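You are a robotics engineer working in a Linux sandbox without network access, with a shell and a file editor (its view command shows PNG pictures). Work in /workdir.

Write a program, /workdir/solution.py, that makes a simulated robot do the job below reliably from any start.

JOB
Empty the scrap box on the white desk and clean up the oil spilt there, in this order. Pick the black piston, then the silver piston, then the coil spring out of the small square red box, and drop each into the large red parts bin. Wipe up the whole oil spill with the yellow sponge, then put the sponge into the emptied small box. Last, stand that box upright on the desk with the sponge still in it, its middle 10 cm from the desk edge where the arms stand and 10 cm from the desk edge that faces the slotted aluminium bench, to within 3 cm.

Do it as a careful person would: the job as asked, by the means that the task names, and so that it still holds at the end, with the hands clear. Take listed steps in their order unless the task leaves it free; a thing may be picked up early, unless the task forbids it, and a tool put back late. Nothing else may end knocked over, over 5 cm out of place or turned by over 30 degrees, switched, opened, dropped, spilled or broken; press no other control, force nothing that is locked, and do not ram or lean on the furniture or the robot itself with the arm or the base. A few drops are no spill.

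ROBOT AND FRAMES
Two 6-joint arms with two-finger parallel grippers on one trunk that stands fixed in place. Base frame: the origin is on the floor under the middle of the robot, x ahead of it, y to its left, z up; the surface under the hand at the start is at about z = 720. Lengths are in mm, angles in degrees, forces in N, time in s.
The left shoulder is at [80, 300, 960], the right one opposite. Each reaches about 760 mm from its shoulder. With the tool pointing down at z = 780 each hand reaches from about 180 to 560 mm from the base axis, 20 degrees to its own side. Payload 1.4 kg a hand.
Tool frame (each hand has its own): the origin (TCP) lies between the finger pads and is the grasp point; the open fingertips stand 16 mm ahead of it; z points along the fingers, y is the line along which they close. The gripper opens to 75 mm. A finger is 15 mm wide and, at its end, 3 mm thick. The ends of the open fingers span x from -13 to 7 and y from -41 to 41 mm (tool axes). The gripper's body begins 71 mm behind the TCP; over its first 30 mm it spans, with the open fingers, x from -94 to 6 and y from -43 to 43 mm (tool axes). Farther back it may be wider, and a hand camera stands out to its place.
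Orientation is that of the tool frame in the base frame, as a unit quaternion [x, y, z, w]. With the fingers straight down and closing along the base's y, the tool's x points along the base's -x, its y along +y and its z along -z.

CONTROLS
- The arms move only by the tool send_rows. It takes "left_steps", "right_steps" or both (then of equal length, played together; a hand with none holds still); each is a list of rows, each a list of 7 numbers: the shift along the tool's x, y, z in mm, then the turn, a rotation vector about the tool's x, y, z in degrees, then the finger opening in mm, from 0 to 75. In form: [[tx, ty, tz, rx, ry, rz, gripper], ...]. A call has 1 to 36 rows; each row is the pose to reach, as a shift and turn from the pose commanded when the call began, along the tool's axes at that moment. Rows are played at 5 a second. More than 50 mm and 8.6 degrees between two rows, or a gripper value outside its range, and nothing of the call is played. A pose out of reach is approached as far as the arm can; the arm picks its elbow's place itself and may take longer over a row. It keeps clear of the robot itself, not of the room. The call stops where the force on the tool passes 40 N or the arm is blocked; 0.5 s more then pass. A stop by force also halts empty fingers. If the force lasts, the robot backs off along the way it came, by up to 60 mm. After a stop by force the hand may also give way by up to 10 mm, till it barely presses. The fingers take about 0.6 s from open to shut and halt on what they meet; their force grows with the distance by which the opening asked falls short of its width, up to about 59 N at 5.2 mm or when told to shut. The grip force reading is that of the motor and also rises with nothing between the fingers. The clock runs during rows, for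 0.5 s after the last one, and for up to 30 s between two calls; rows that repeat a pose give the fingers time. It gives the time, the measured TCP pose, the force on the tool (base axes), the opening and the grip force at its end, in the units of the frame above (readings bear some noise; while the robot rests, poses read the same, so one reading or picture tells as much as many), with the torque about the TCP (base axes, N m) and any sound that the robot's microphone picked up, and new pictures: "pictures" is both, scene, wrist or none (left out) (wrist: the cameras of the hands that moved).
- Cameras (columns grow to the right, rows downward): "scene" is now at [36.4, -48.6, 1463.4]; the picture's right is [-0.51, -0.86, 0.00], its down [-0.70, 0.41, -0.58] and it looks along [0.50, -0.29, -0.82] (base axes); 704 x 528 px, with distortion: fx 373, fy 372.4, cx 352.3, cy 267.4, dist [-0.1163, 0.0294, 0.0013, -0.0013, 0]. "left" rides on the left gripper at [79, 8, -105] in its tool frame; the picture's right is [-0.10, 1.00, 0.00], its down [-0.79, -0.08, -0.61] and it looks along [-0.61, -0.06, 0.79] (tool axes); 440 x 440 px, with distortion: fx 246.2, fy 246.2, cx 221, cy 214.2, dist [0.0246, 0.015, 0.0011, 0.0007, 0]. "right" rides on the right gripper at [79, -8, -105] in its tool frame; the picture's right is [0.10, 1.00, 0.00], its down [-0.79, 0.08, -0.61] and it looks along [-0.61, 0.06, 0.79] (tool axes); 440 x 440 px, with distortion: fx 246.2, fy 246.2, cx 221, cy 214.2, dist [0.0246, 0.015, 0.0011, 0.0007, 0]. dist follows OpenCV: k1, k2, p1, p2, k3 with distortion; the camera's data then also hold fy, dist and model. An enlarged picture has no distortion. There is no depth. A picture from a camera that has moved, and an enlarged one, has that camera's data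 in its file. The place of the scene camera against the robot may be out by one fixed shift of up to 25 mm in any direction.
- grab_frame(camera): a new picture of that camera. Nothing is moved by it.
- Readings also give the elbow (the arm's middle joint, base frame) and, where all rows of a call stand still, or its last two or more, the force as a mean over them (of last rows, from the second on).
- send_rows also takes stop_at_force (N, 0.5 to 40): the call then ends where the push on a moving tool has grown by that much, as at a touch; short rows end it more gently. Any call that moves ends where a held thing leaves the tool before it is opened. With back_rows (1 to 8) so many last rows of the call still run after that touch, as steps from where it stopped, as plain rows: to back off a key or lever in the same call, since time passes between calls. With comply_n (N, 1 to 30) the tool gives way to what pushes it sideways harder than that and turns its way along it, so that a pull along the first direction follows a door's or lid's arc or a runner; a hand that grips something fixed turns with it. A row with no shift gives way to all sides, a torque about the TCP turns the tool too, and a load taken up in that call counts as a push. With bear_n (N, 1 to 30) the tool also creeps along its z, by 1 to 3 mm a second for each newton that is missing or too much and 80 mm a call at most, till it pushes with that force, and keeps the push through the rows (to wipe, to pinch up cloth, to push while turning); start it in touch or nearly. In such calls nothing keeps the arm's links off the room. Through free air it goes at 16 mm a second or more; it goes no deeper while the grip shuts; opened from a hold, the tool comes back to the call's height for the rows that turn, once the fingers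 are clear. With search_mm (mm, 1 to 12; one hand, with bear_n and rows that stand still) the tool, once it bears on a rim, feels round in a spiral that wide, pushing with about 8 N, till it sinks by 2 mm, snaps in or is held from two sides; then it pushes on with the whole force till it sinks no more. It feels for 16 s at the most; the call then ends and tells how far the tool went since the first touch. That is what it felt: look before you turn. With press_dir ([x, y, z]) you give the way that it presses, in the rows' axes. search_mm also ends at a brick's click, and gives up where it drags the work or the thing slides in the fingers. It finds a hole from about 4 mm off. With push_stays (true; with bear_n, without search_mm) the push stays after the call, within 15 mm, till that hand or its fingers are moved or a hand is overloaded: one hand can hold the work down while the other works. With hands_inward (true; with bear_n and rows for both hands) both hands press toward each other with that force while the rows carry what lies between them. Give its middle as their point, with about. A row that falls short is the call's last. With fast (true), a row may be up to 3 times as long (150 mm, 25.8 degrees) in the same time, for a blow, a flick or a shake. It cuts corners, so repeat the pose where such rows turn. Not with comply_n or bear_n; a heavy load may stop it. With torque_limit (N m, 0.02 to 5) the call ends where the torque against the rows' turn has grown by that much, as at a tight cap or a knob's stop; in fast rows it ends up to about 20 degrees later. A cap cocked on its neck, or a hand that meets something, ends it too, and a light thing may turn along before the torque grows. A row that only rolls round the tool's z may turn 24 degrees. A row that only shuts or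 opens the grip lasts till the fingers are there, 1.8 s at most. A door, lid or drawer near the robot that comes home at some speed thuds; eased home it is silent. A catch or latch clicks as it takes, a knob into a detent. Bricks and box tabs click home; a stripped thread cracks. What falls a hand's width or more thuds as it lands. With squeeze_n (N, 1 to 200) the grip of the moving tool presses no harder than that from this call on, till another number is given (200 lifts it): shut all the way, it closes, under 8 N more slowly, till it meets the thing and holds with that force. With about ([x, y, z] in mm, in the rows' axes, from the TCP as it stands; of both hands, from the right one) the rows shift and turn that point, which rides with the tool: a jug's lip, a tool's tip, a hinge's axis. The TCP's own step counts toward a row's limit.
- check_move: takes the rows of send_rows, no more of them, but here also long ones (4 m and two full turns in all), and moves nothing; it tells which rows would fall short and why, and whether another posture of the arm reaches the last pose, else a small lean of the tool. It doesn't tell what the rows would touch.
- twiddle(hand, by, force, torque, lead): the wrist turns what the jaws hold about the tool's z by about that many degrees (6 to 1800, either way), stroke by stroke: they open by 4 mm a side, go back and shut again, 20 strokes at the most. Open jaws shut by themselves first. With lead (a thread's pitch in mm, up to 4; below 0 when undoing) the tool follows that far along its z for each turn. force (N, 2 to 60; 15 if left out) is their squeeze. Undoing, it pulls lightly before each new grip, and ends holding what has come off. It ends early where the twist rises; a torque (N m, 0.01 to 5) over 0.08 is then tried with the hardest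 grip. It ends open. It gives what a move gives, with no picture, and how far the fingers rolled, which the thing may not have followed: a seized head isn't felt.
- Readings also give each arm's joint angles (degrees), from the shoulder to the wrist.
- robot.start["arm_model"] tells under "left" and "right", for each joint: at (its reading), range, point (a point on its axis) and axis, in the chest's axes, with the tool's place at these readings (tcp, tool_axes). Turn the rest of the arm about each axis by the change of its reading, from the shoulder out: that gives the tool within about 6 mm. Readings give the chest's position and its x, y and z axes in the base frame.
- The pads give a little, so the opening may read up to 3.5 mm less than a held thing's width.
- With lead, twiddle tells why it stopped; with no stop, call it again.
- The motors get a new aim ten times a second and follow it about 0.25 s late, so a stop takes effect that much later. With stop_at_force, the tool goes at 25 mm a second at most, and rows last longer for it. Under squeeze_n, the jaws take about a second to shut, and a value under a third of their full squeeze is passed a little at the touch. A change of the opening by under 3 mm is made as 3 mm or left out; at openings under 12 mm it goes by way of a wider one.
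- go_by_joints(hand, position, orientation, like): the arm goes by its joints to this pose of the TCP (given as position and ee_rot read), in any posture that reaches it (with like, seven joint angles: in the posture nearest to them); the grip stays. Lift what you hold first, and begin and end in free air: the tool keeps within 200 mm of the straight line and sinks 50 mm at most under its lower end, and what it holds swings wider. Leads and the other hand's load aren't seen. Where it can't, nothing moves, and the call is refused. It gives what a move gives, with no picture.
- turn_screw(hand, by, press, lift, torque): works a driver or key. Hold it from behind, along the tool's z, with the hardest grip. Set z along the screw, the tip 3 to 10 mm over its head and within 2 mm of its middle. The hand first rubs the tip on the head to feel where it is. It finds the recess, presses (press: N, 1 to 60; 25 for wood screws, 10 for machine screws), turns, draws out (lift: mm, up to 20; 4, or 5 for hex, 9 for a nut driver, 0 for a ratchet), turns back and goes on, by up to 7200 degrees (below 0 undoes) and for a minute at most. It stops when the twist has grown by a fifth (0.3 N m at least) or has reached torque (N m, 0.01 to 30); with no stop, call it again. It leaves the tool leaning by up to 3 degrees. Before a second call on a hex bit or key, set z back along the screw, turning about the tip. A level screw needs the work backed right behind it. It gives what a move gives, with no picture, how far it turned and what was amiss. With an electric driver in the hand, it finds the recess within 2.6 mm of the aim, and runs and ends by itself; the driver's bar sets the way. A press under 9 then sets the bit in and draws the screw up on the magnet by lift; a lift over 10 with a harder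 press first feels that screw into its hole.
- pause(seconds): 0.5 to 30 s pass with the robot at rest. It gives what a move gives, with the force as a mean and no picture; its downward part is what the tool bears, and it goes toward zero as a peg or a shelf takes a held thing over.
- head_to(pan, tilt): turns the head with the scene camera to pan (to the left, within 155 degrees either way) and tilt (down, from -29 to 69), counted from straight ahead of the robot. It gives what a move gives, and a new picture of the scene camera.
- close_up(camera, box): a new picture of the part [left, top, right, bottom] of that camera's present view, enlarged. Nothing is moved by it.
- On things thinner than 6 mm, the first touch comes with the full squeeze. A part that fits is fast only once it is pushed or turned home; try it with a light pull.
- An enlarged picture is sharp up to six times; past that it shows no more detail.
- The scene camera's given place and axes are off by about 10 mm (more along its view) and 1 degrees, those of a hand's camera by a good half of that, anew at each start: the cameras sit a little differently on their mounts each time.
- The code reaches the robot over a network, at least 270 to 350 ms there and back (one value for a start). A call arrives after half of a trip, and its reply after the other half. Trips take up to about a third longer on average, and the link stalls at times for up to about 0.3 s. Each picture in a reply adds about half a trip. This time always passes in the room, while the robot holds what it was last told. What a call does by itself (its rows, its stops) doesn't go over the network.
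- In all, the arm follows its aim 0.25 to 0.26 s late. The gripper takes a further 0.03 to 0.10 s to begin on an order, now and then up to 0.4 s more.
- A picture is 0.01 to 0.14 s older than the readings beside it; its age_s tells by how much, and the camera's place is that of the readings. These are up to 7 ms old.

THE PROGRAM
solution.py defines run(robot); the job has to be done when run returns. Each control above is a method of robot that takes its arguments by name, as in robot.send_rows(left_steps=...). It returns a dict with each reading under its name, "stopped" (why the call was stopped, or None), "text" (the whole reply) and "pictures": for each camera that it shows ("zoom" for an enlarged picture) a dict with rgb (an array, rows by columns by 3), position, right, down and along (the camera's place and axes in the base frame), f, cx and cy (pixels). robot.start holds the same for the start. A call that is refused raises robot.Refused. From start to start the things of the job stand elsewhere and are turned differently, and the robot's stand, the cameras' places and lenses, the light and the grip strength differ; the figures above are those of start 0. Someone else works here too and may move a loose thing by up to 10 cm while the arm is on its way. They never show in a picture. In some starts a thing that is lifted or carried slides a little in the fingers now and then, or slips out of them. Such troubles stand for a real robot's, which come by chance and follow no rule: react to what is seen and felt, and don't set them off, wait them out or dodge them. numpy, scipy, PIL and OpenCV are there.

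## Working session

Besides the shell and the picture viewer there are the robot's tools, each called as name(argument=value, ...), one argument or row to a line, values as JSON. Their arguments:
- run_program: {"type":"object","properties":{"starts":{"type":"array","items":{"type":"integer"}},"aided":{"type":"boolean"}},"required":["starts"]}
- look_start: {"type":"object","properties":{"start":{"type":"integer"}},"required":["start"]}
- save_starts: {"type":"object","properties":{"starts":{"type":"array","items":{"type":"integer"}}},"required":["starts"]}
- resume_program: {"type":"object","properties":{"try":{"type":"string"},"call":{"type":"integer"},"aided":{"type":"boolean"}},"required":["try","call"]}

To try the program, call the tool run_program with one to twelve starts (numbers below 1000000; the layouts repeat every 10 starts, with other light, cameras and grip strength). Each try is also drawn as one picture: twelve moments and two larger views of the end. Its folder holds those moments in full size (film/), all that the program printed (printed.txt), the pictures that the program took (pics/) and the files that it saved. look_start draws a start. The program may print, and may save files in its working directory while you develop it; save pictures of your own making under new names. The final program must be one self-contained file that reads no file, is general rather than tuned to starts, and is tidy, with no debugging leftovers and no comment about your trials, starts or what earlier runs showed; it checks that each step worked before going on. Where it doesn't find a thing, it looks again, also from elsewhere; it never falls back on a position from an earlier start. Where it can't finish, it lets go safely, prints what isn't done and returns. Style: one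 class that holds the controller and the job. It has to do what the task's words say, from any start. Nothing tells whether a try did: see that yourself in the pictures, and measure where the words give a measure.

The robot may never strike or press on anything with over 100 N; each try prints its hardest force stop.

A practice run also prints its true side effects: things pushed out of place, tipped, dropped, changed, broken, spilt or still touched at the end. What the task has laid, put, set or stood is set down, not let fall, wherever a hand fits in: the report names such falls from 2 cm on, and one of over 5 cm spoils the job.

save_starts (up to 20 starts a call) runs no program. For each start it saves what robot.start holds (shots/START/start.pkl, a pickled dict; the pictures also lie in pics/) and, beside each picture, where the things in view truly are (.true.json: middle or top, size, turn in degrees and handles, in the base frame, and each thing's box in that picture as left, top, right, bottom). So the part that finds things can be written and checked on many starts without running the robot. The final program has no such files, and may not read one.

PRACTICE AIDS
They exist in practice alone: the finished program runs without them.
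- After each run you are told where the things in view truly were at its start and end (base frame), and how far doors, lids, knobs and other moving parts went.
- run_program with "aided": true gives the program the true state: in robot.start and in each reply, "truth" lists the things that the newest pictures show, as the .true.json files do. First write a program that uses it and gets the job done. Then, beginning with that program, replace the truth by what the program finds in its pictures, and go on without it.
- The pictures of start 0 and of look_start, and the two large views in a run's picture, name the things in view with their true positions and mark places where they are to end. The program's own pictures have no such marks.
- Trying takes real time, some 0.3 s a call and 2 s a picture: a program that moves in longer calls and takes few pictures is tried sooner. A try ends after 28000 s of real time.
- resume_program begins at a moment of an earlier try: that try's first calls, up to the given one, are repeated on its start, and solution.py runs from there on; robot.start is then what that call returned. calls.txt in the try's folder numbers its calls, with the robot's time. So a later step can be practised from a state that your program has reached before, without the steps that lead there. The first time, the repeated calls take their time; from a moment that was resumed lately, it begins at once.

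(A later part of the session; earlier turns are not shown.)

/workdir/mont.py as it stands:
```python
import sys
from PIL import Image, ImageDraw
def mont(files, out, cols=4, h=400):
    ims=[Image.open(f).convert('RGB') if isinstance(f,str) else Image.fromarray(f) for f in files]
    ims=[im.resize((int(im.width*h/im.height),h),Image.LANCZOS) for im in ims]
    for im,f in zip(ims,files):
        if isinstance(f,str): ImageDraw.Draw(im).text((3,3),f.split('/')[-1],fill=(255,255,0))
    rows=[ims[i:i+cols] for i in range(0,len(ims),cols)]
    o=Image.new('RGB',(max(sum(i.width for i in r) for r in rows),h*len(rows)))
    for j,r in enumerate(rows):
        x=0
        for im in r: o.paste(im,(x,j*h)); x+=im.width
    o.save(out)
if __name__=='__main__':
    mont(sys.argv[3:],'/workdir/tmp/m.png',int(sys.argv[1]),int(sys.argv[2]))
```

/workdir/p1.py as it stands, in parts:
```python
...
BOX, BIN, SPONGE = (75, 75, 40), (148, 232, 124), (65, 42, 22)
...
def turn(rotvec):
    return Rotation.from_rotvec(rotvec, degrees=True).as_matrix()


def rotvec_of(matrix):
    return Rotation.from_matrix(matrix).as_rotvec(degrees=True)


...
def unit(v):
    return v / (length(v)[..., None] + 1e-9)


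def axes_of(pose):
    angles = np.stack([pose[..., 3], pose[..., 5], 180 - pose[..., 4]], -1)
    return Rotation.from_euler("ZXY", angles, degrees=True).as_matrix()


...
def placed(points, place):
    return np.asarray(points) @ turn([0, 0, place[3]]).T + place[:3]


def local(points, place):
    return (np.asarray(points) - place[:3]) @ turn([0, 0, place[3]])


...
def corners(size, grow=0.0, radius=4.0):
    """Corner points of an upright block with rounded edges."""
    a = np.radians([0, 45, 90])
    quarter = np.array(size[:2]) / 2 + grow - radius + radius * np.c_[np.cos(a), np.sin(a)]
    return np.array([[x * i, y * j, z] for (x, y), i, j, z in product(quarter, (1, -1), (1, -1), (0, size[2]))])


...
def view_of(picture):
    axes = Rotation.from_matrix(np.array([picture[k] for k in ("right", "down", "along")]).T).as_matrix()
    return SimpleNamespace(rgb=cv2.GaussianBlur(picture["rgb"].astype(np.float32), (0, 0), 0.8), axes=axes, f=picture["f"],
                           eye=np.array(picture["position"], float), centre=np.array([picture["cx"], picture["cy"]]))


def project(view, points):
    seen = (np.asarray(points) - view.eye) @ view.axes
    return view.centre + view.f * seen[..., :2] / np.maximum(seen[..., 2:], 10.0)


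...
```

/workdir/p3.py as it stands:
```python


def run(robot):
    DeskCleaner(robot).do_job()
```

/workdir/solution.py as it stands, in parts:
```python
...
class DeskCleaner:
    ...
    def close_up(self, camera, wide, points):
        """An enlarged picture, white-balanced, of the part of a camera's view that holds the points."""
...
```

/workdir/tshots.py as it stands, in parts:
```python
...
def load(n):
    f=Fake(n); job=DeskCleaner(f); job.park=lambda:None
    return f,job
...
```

View /workdir/tmp/m.png

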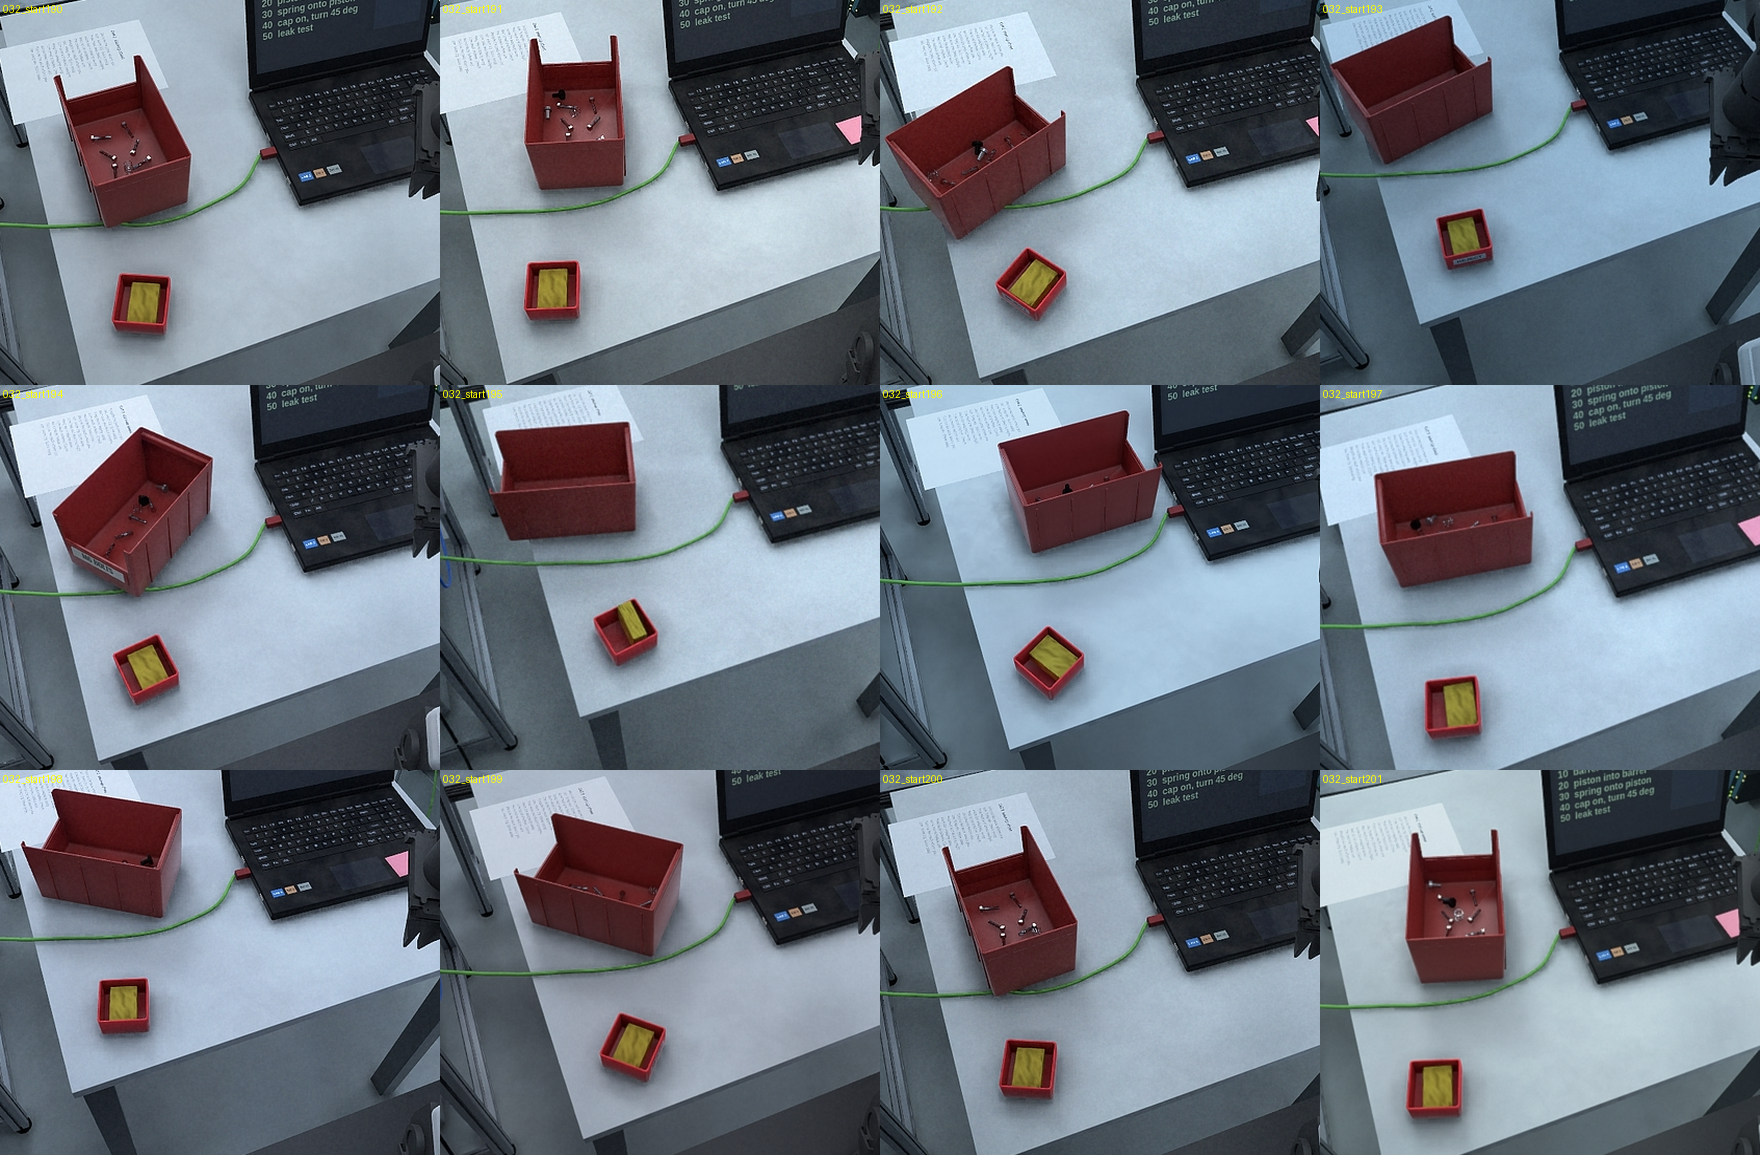

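```bash
cd /workdir && cat > oilend.py <<'EOF'
import sys, glob, json
from PIL import Image, ImageDraw
runs = sorted(glob.glob(sys.argv[1]))
ims = []
for r in runs:
    fs = sorted(glob.glob(r + '/pics/*_zoom.json'), key=lambda s: int(s.split('/')[-1].split('_')[0]))
    js = [(f, json.load(open(f))) for f in fs]
    key = lambda j: j.get('f') or j.get('fx')
    head = [(f, key(j)) for f, j in js if j['position'][2] > 1300]
    f = [f for f, k in head if k > 2 * head[-1][1]][-1]
    im = Image.open(f[:-4] + 'png').convert('RGB').resize((440, 330), Image.LANCZOS)
    ImageDraw.Draw(im).text((3, 3), r.split('/')[-1], fill=(255, 0, 0))
    ims.append(im)
    print(r, open(r + '/calls.txt').read().strip().split('\n')[-1])
o = Image.new('RGB', (440*4, 330*((len(ims)+3)//4)))
for i, im in enumerate(ims): o.paste(im, (440*(i%4), 330*(i//4)))
o.save('tmp/m.png')
EOF
python3 oilend.py 'runs/032_*'
cat > exp_bin.py <<'EOF'


def run(robot):
    names = ("large piston", "small piston", "coil spring")
    r = robot.grab_frame(camera="scene")
    b = next(t for t in r["truth"] if t["name"] == "parts bin")
    place = np.r_[b["centre"][:2], 720, b["yaw"]]
    way = unit(place[:2] - [80, -300])
    pose = np.r_[place[:2] - 10 * way, 990, np.degrees(np.arctan2(way[1], way[0])), 20, 0]
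    for back in (0, 30, 60, 90, 120):
        try:
            robot.go_by_joints(hand="right", position=[float(v) for v in pose[:3] - np.r_[back * way, 0]],
                               orientation=[float(v) for v in Rotation.from_matrix(axes_of(pose)).as_quat()])
            break
        except robot.Refused:
            pass
    seen = r["truth"] + robot.grab_frame(camera="right")["truth"]
    print("IN BIN FRAME", {t["name"]: local(t["centre"], place).round().tolist() for t in seen if t["name"] in names and t["centre"][2] < 800})
EOF
cat p1.py exp_bin.py > solution.py
```

```text
runs/032_start190 156 377.6 s close_up
runs/032_start191 135 335.1 s close_up
runs/032_start192 167 419.7 s close_up
runs/032_start193 167 415.1 s close_up
runs/032_start194 142 361.8 s close_up
runs/032_start195 144 343.0 s close_up
runs/032_start196 143 350.9 s close_up
runs/032_start197 138 341.1 s close_up
runs/032_start198 153 359.9 s close_up
runs/032_start199 142 346.9 s close_up
runs/032_start200 148 367.9 s close_up
runs/032_start201 145 352.1 s close_up
```

View /workdir/tmp/m.png

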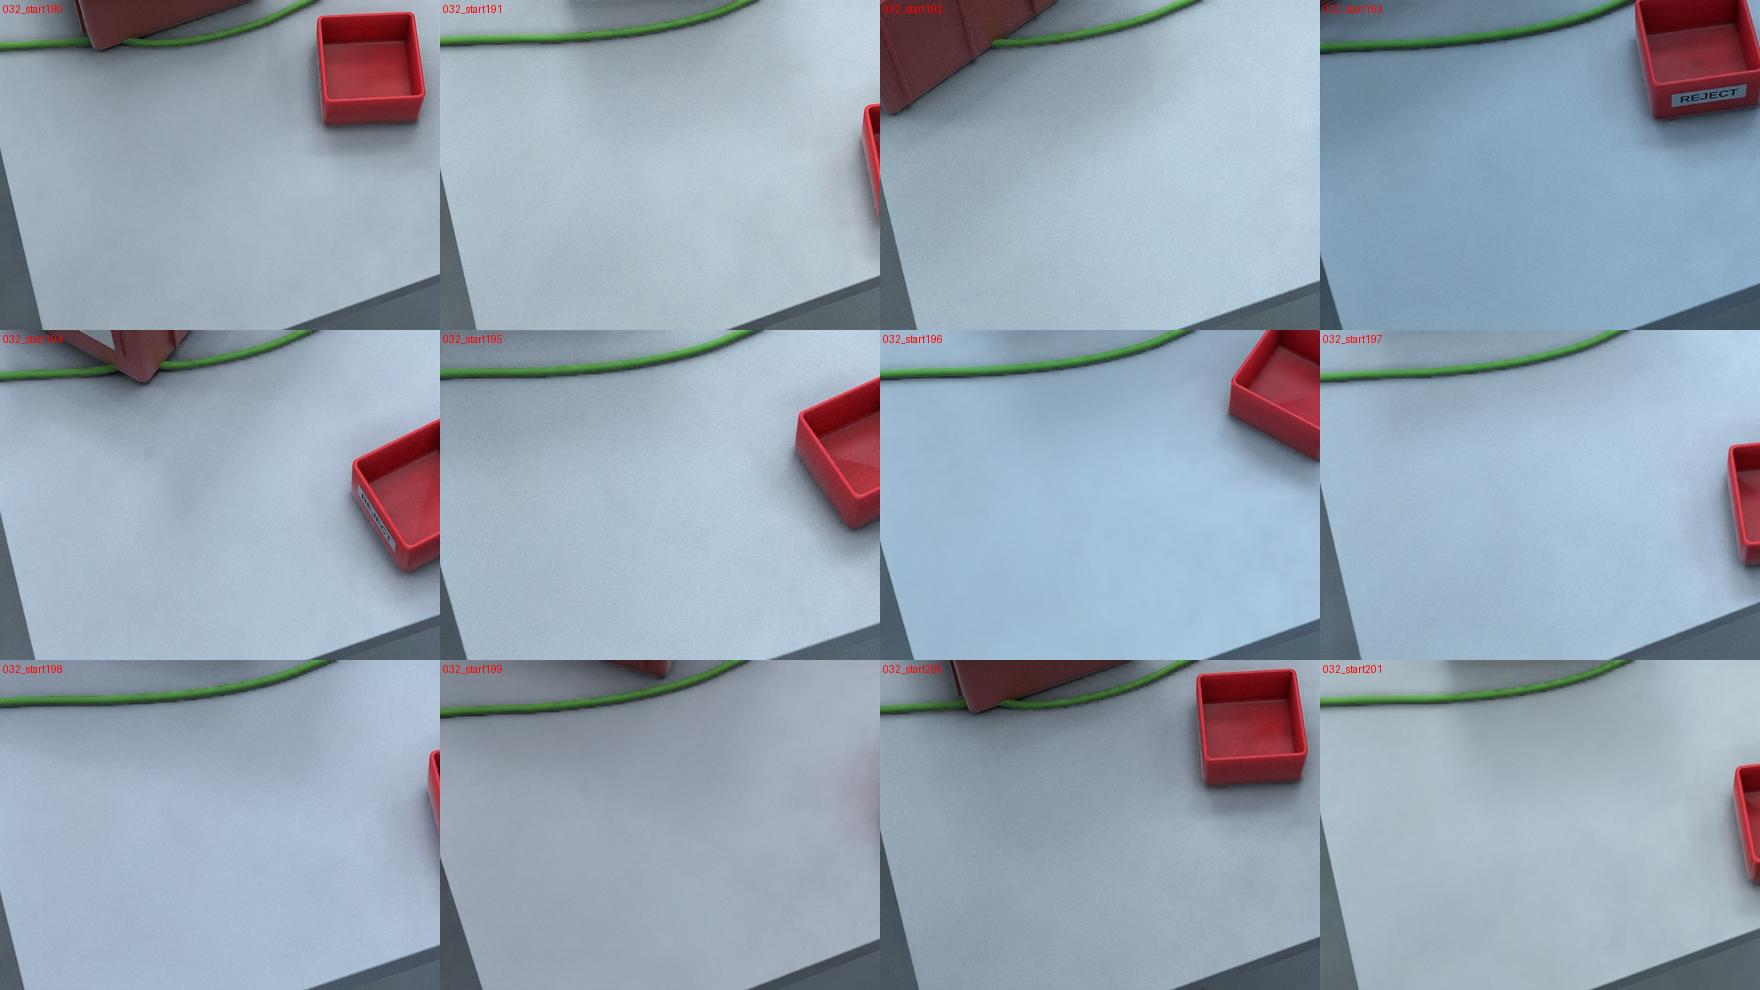

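resume_program(
  try="032_start195",
  call=144,
  aided=true,
)

```text
start 195: the program ran to its end; ended at 346 s after 7 calls; force stops 0; side effects: none; picture: runs/037_start195/film.png
truly, at the start (base frame, mm): large piston middle [484.0, -317.0, 735.0], turned 98.0 degrees; parts bin middle [757.0, -109.0, 782.0], turned 166.0 degrees; small piston middle [447.0, -288.0, 735.0], turned 98.0 degrees; coil spring middle [451.0, -321.0, 732.0], turned 98.0 degrees; sponge middle [420.0, -220.0, 731.0]; reject box middle [466.0, -303.0, 740.0], turned 98.0 degrees; white desk top [620.0, -200.0, 720.0], turned -180.0 degrees; air shut-off valve middle [203.0, 545.0, 911.0], turned to 90.0 degrees (shut 0.0, open 90.0); wide-bore barrel middle [424.0, 564.0, 816.0], turned 116.0 degrees; narrow-bore barrel middle [480.0, 564.0, 816.0], turned 79.0 degrees; wide-bore barrel middle [424.0, 620.0, 816.0], turned 5.0 degrees; wide-bore barrel middle [536.0, 564.0, 816.0], turned 42.0 degrees; narrow-bore barrel middle [480.0, 620.0, 816.0], turned -32.0 degrees; barrel tray middle [480.0, 620.0, 805.0], turned -180.0 degrees; wide-bore barrel middle [424.0, 676.0, 816.0], turned -106.0 degrees
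truly, at the end (base frame, mm): parts bin middle [757.0, -109.0, 782.0], turned 166.0 degrees; sponge middle [464.0, -131.0, 745.0]; reject box middle [460.0, -119.0, 740.0], turned 101.0 degrees; white desk top [620.0, -200.0, 720.0], turned -180.0 degrees; wide-bore barrel middle [424.0, 564.0, 816.0], turned 116.0 degrees; narrow-bore barrel middle [480.0, 564.0, 816.0], turned 79.0 degrees; wide-bore barrel middle [424.0, 620.0, 816.0], turned 5.0 degrees; wide-bore barrel middle [536.0, 564.0, 816.0], turned 42.0 degrees; narrow-bore barrel middle [480.0, 620.0, 816.0], turned -32.0 degrees; barrel tray middle [480.0, 620.0, 805.0], turned -180.0 degrees; space bar middle [651.0, -570.0, 744.0], slid to -0.0 (shut 0.0, open 2.0)
truly, parts that move: air shut-off valve turns from 0 (shut) to 90 (open) degrees: 90 at the start, 90 to 90 on the way, 90 at the end; space bar slides from 0 (shut) to 2 (open) mm: -0 at the start, -0 to -0 on the way, -0 at the end
IN BIN FRAME {}
```

```bash
cd /workdir && cat > exp_bin.py <<'EOF'


def run(robot):
    names = ("large piston", "small piston", "coil spring")
    r = robot.grab_frame(camera="scene")
    b = next(t for t in r["truth"] if t["name"] == "parts bin")
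    place = np.r_[b["centre"][:2], 720, b["yaw"]]
    way = unit(place[:2] - [80, -300])
    bearing = np.degrees(np.arctan2(way[1], way[0]))
    seen = list(r["truth"])
    s = robot.pause(seconds=0.5)
    def found():
        return {t["name"]: local(t["centre"], place).round().tolist() for t in seen if t["name"] in names and t["centre"][2] < 800}
    side = np.array([-way[1], way[0]])
    # the tool points outward and down, rolled so that the camera looks down into the bin
    for back, z, pitch, roll in ((60, 1000, 60, 0), (50, 980, 60, 90), (40, 960, 55, 150), (70, 940, 45, 150)):
        R1 = axes_of(np.r_[0, 0, 0, bearing, pitch, 0]) @ turn([0, 0, roll])
        p1 = np.r_[place[:2] - back * way, z]
        R0, p0 = Rotation.from_quat(s["right_ee_rot"]).as_matrix(), np.array(s["right_position"])
        d = np.r_[(p1 - p0) @ R0, rotvec_of(R0.T @ R1)]
        s = robot.send_rows(right_steps=[[*map(float, d * k), 75.0] for k in np.r_[np.linspace(0, 1, 25)[1:], 1]], pictures="wrist")
        seen += s["truth"]
        if len(found()) == 3:
            break
    print("IN BIN FRAME", found())
EOF
cat p1.py exp_bin.py > solution.py
```

```text
(no output)
```

resume_program(
  try="032_start195",
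  call=144,
  aided=true,
)

```text
start 195: the program ran to its end; ended at 362 s after 6 calls; force stops 0; side effects: none; picture: runs/038_start195/film.png
truly, at the start (base frame, mm): large piston middle [484.0, -317.0, 735.0], turned 98.0 degrees; parts bin middle [757.0, -109.0, 782.0], turned 166.0 degrees; small piston middle [447.0, -288.0, 735.0], turned 98.0 degrees; coil spring middle [451.0, -321.0, 732.0], turned 98.0 degrees; sponge middle [420.0, -220.0, 731.0]; reject box middle [466.0, -303.0, 740.0], turned 98.0 degrees; white desk top [620.0, -200.0, 720.0], turned -180.0 degrees; air shut-off valve middle [203.0, 545.0, 911.0], turned to 90.0 degrees (shut 0.0, open 90.0); wide-bore barrel middle [424.0, 564.0, 816.0], turned 116.0 degrees; narrow-bore barrel middle [480.0, 564.0, 816.0], turned 79.0 degrees; wide-bore barrel middle [424.0, 620.0, 816.0], turned 5.0 degrees; wide-bore barrel middle [536.0, 564.0, 816.0], turned 42.0 degrees; narrow-bore barrel middle [480.0, 620.0, 816.0], turned -32.0 degrees; barrel tray middle [480.0, 620.0, 805.0], turned -180.0 degrees; wide-bore barrel middle [424.0, 676.0, 816.0], turned -106.0 degrees
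truly, at the end (base frame, mm): large piston middle [738.0, -142.0, 731.0], turned -156.0 degrees; parts bin middle [757.0, -109.0, 782.0], turned 166.0 degrees; sponge middle [464.0, -131.0, 745.0]; reject box middle [460.0, -119.0, 740.0], turned 101.0 degrees; white desk top [620.0, -200.0, 720.0], turned -180.0 degrees; hex bolt middle [728.0, -122.0, 728.0], turned -118.0 degrees; hex bolt middle [718.0, -162.0, 728.0], turned 15.0 degrees; hex bolt middle [738.0, -80.0, 728.0], turned 108.0 degrees; hex bolt middle [776.0, -133.0, 728.0], turned 175.0 degrees; hex bolt middle [767.0, -175.0, 728.0], turned -51.0 degrees; hex bolt middle [787.0, -93.0, 728.0], turned 41.0 degrees; network cable middle [636.0, -128.0, 727.0]; hex bolt middle [749.0, -40.0, 728.0], turned -26.0 degrees; hex bolt middle [797.0, -52.0, 728.0], turned -93.0 degrees; wide-bore barrel middle [424.0, 564.0, 816.0], turned 116.0 degrees; sheet of paper middle [988.0, -145.0, 720.0], its own corners [[1093.0, 3.0, 720.0], [883.0, 3.0, 720.0], [883.0, -293.0, 721.0], [1093.0, -293.0, 720.0]], 100% lying open
truly, parts that move: air shut-off valve turns from 0 (shut) to 90 (open) degrees: 90 at the start, 90 to 90 on the way, 90 at the end; space bar slides from 0 (shut) to 2 (open) mm: -0 at the start, -0 to -0 on the way, -0 at the end; escape key slides from 0 (shut) to 2 (open) mm: -0 at the start, -0 to -0 on the way, -0 at the end
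IN BIN FRAME {'large piston': [10.0, 37.0, 11.0]}
```

```bash
cd /workdir && python3 mont.py 4 440 $(ls runs/038_start195/pics/*right.png | tail -4)
```

```text
(no output)
```

View /workdir/tmp/m.png

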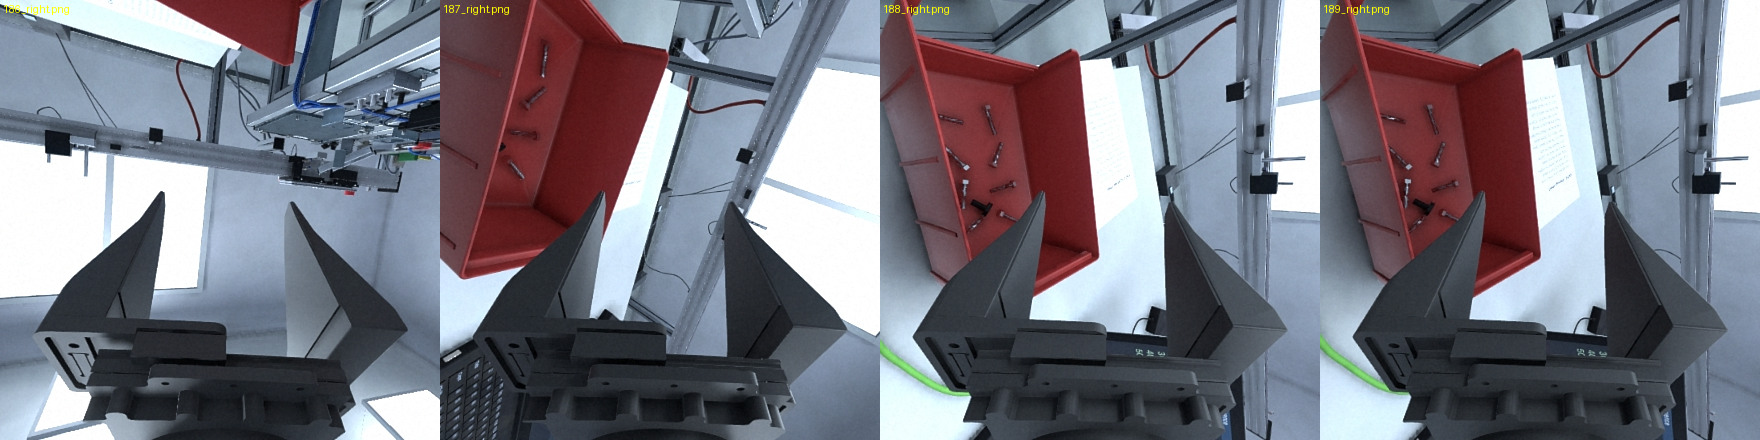

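```bash
cd /workdir && cat > exp_bin.py <<'EOF'


def run(robot):
    names = ("large piston", "small piston", "coil spring")
    r = robot.grab_frame(camera="scene")
    b = next(t for t in r["truth"] if t["name"] == "parts bin")
    place = np.r_[b["centre"][:2], 720, b["yaw"]]
    way = unit(place[:2] - [80, -300])
    bearing = np.degrees(np.arctan2(way[1], way[0]))
    seen = list(r["truth"])
    s = robot.pause(seconds=0.5)
    def found():
        return {t["name"]: local(t["centre"], place).round().tolist() for t in seen if t["name"] in names and t["centre"][2] < 800}
    for back, z, pitch, roll in ((40, 970, 55, 95), (-50, 970, 62, 100), (-90, 980, 70, 100), (150, 900, 35, 0)):
        R1 = axes_of(np.r_[0, 0, 0, bearing, pitch, 0]) @ turn([0, 0, roll])
        p1 = np.r_[place[:2] - back * way, z]
        R0, p0 = Rotation.from_quat(s["right_ee_rot"]).as_matrix(), np.array(s["right_position"])
        d = np.r_[(p1 - p0) @ R0, rotvec_of(R0.T @ R1)]
        s = robot.send_rows(right_steps=[[*map(float, d * k), 0.0] for k in np.r_[np.linspace(0, 1, 25)[1:], 1]], pictures="wrist")
        px = project(view_of(s["pictures"]["right"]), placed(corners((140, 220, 10)), place)).clip(0, 440)
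        z = robot.close_up(camera="right", box=[int(v) for v in (*px.min(0), *px.max(0))])
        seen += s["truth"] + z["truth"]
        if len(found()) == 3:
            break
    print("IN BIN FRAME", found())
EOF
cat p1.py exp_bin.py > solution.py
```

```text
(no output)
```

resume_program(
  try="032_start195",
  call=144,
  aided=true,
)

```text
start 195: the program ran to its end; ended at 363 s after 10 calls; force stops 0; side effects: none; picture: runs/039_start195/film.png
truly, at the start (base frame, mm): large piston middle [484.0, -317.0, 735.0], turned 98.0 degrees; parts bin middle [757.0, -109.0, 782.0], turned 166.0 degrees; small piston middle [447.0, -288.0, 735.0], turned 98.0 degrees; coil spring middle [451.0, -321.0, 732.0], turned 98.0 degrees; sponge middle [420.0, -220.0, 731.0]; reject box middle [466.0, -303.0, 740.0], turned 98.0 degrees; white desk top [620.0, -200.0, 720.0], turned -180.0 degrees; air shut-off valve middle [203.0, 545.0, 911.0], turned to 90.0 degrees (shut 0.0, open 90.0); wide-bore barrel middle [424.0, 564.0, 816.0], turned 116.0 degrees; narrow-bore barrel middle [480.0, 564.0, 816.0], turned 79.0 degrees; wide-bore barrel middle [424.0, 620.0, 816.0], turned 5.0 degrees; wide-bore barrel middle [536.0, 564.0, 816.0], turned 42.0 degrees; narrow-bore barrel middle [480.0, 620.0, 816.0], turned -32.0 degrees; barrel tray middle [480.0, 620.0, 805.0], turned -180.0 degrees; wide-bore barrel middle [424.0, 676.0, 816.0], turned -106.0 degrees
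truly, at the end (base frame, mm): parts bin middle [757.0, -109.0, 782.0], turned 166.0 degrees; sponge middle [464.0, -131.0, 745.0]; reject box middle [460.0, -119.0, 740.0], turned 101.0 degrees; white desk top [620.0, -200.0, 720.0], turned -180.0 degrees; network cable middle [636.0, -128.0, 727.0]; wide-bore barrel middle [424.0, 564.0, 816.0], turned 116.0 degrees; narrow-bore barrel middle [480.0, 564.0, 816.0], turned 79.0 degrees; wide-bore barrel middle [424.0, 620.0, 816.0], turned 5.0 degrees; sheet of paper middle [988.0, -145.0, 720.0], its own corners [[1093.0, 3.0, 720.0], [883.0, 3.0, 720.0], [883.0, -293.0, 721.0], [1093.0, -293.0, 720.0]], 100% lying open; wide-bore barrel middle [536.0, 564.0, 816.0], turned 42.0 degrees; narrow-bore barrel middle [480.0, 620.0, 816.0], turned -32.0 degrees; barrel tray middle [480.0, 620.0, 805.0], turned -180.0 degrees; small piston middle [888.0, 192.0, 828.0], turned -180.0 degrees
truly, parts that move: air shut-off valve turns from 0 (shut) to 90 (open) degrees: 90 at the start, 90 to 90 on the way, 90 at the end; space bar slides from 0 (shut) to 2 (open) mm: -0 at the start, -0 to -0 on the way, -0 at the end
IN BIN FRAME {'large piston': [10.0, 37.0, 11.0]}
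```

```bash
cd /workdir && python3 mont.py 4 500 $(ls runs/039_start195/pics/*zoom.png | tail -4)
```

```text
(no output)
```

View /workdir/tmp/m.png

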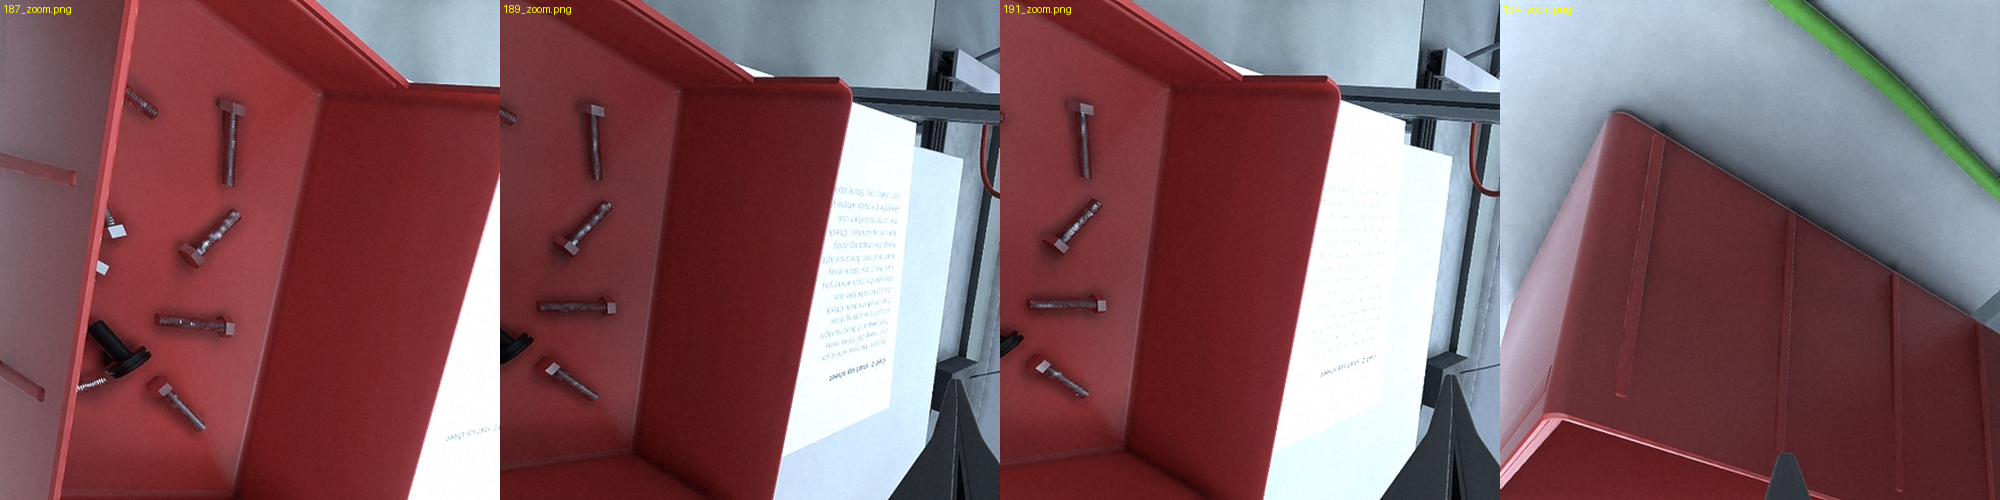

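```bash
cd /workdir && python3 - <<'EOF'
s = open('exp_bin.py').read()
s = s.replace("((40, 970, 55, 95), (-50, 970, 62, 100), (-90, 980, 70, 100), (150, 900, 35, 0))",
              "((330, 860, -10, 0), (310, 830, -5, 0), (300, 815, 5, 0), (300, 815, 14, 0), (240, 815, 0, 0), (170, 970, 30, 0), (40, 970, 55, 95))")
a = s.index("        px = project"); b = s.index("        if len(found())")
s = s[:a] + '        seen += s["truth"]\n' + s[b:]
open('exp_bin.py', 'w').write(s)
EOF
cat p1.py exp_bin.py > solution.py
```

```text
(no output)
```

resume_program(
  try="032_start195",
  call=144,
  aided=true,
)

```text
start 195: the program ran to its end; ended at 386 s after 9 calls; force stops 0; side effects: none; picture: runs/040_start195/film.png
truly, at the start (base frame, mm): large piston middle [484.0, -317.0, 735.0], turned 98.0 degrees; parts bin middle [757.0, -109.0, 782.0], turned 166.0 degrees; small piston middle [447.0, -288.0, 735.0], turned 98.0 degrees; coil spring middle [451.0, -321.0, 732.0], turned 98.0 degrees; sponge middle [420.0, -220.0, 731.0]; reject box middle [466.0, -303.0, 740.0], turned 98.0 degrees; white desk top [620.0, -200.0, 720.0], turned -180.0 degrees; air shut-off valve middle [203.0, 545.0, 911.0], turned to 90.0 degrees (shut 0.0, open 90.0); wide-bore barrel middle [424.0, 564.0, 816.0], turned 116.0 degrees; narrow-bore barrel middle [480.0, 564.0, 816.0], turned 79.0 degrees; wide-bore barrel middle [424.0, 620.0, 816.0], turned 5.0 degrees; wide-bore barrel middle [536.0, 564.0, 816.0], turned 42.0 degrees; narrow-bore barrel middle [480.0, 620.0, 816.0], turned -32.0 degrees; barrel tray middle [480.0, 620.0, 805.0], turned -180.0 degrees; wide-bore barrel middle [424.0, 676.0, 816.0], turned -106.0 degrees
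truly, at the end (base frame, mm): large piston middle [738.0, -142.0, 731.0], turned -156.0 degrees; parts bin middle [757.0, -109.0, 782.0], turned 166.0 degrees; sponge middle [464.0, -131.0, 745.0]; reject box middle [460.0, -119.0, 740.0], turned 101.0 degrees; white desk top [620.0, -200.0, 720.0], turned -180.0 degrees; hex bolt middle [728.0, -122.0, 728.0], turned -118.0 degrees; hex bolt middle [738.0, -80.0, 728.0], turned 108.0 degrees; hex bolt middle [718.0, -162.0, 728.0], turned 15.0 degrees; hex bolt middle [776.0, -133.0, 728.0], turned 175.0 degrees; hex bolt middle [767.0, -175.0, 728.0], turned -51.0 degrees; hex bolt middle [787.0, -93.0, 728.0], turned 41.0 degrees; hex bolt middle [749.0, -40.0, 728.0], turned -26.0 degrees; network cable middle [636.0, -128.0, 727.0]; hex bolt middle [797.0, -52.0, 728.0], turned -93.0 degrees; wide-bore barrel middle [424.0, 564.0, 816.0], turned 116.0 degrees; sheet of paper middle [988.0, -145.0, 720.0], its own corners [[1093.0, 3.0, 720.0], [883.0, 3.0, 720.0], [883.0, -293.0, 721.0], [1093.0, -293.0, 720.0]], 100% lying open
truly, parts that move: air shut-off valve turns from 0 (shut) to 90 (open) degrees: 90 at the start, 90 to 90 on the way, 90 at the end; space bar slides from 0 (shut) to 2 (open) mm: -0 at the start, -0 to -0 on the way, -0 at the end; escape key slides from 0 (shut) to 2 (open) mm: -0 at the start, -0 to -0 on the way, -0 at the end
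IN BIN FRAME {'large piston': [10.0, 37.0, 11.0]}
```

```bash
cd /workdir && cat p1.py p2.py p3.py > solution.py && cmp solution.py tmp/sol_v3.py
```

```text
(no output)
```

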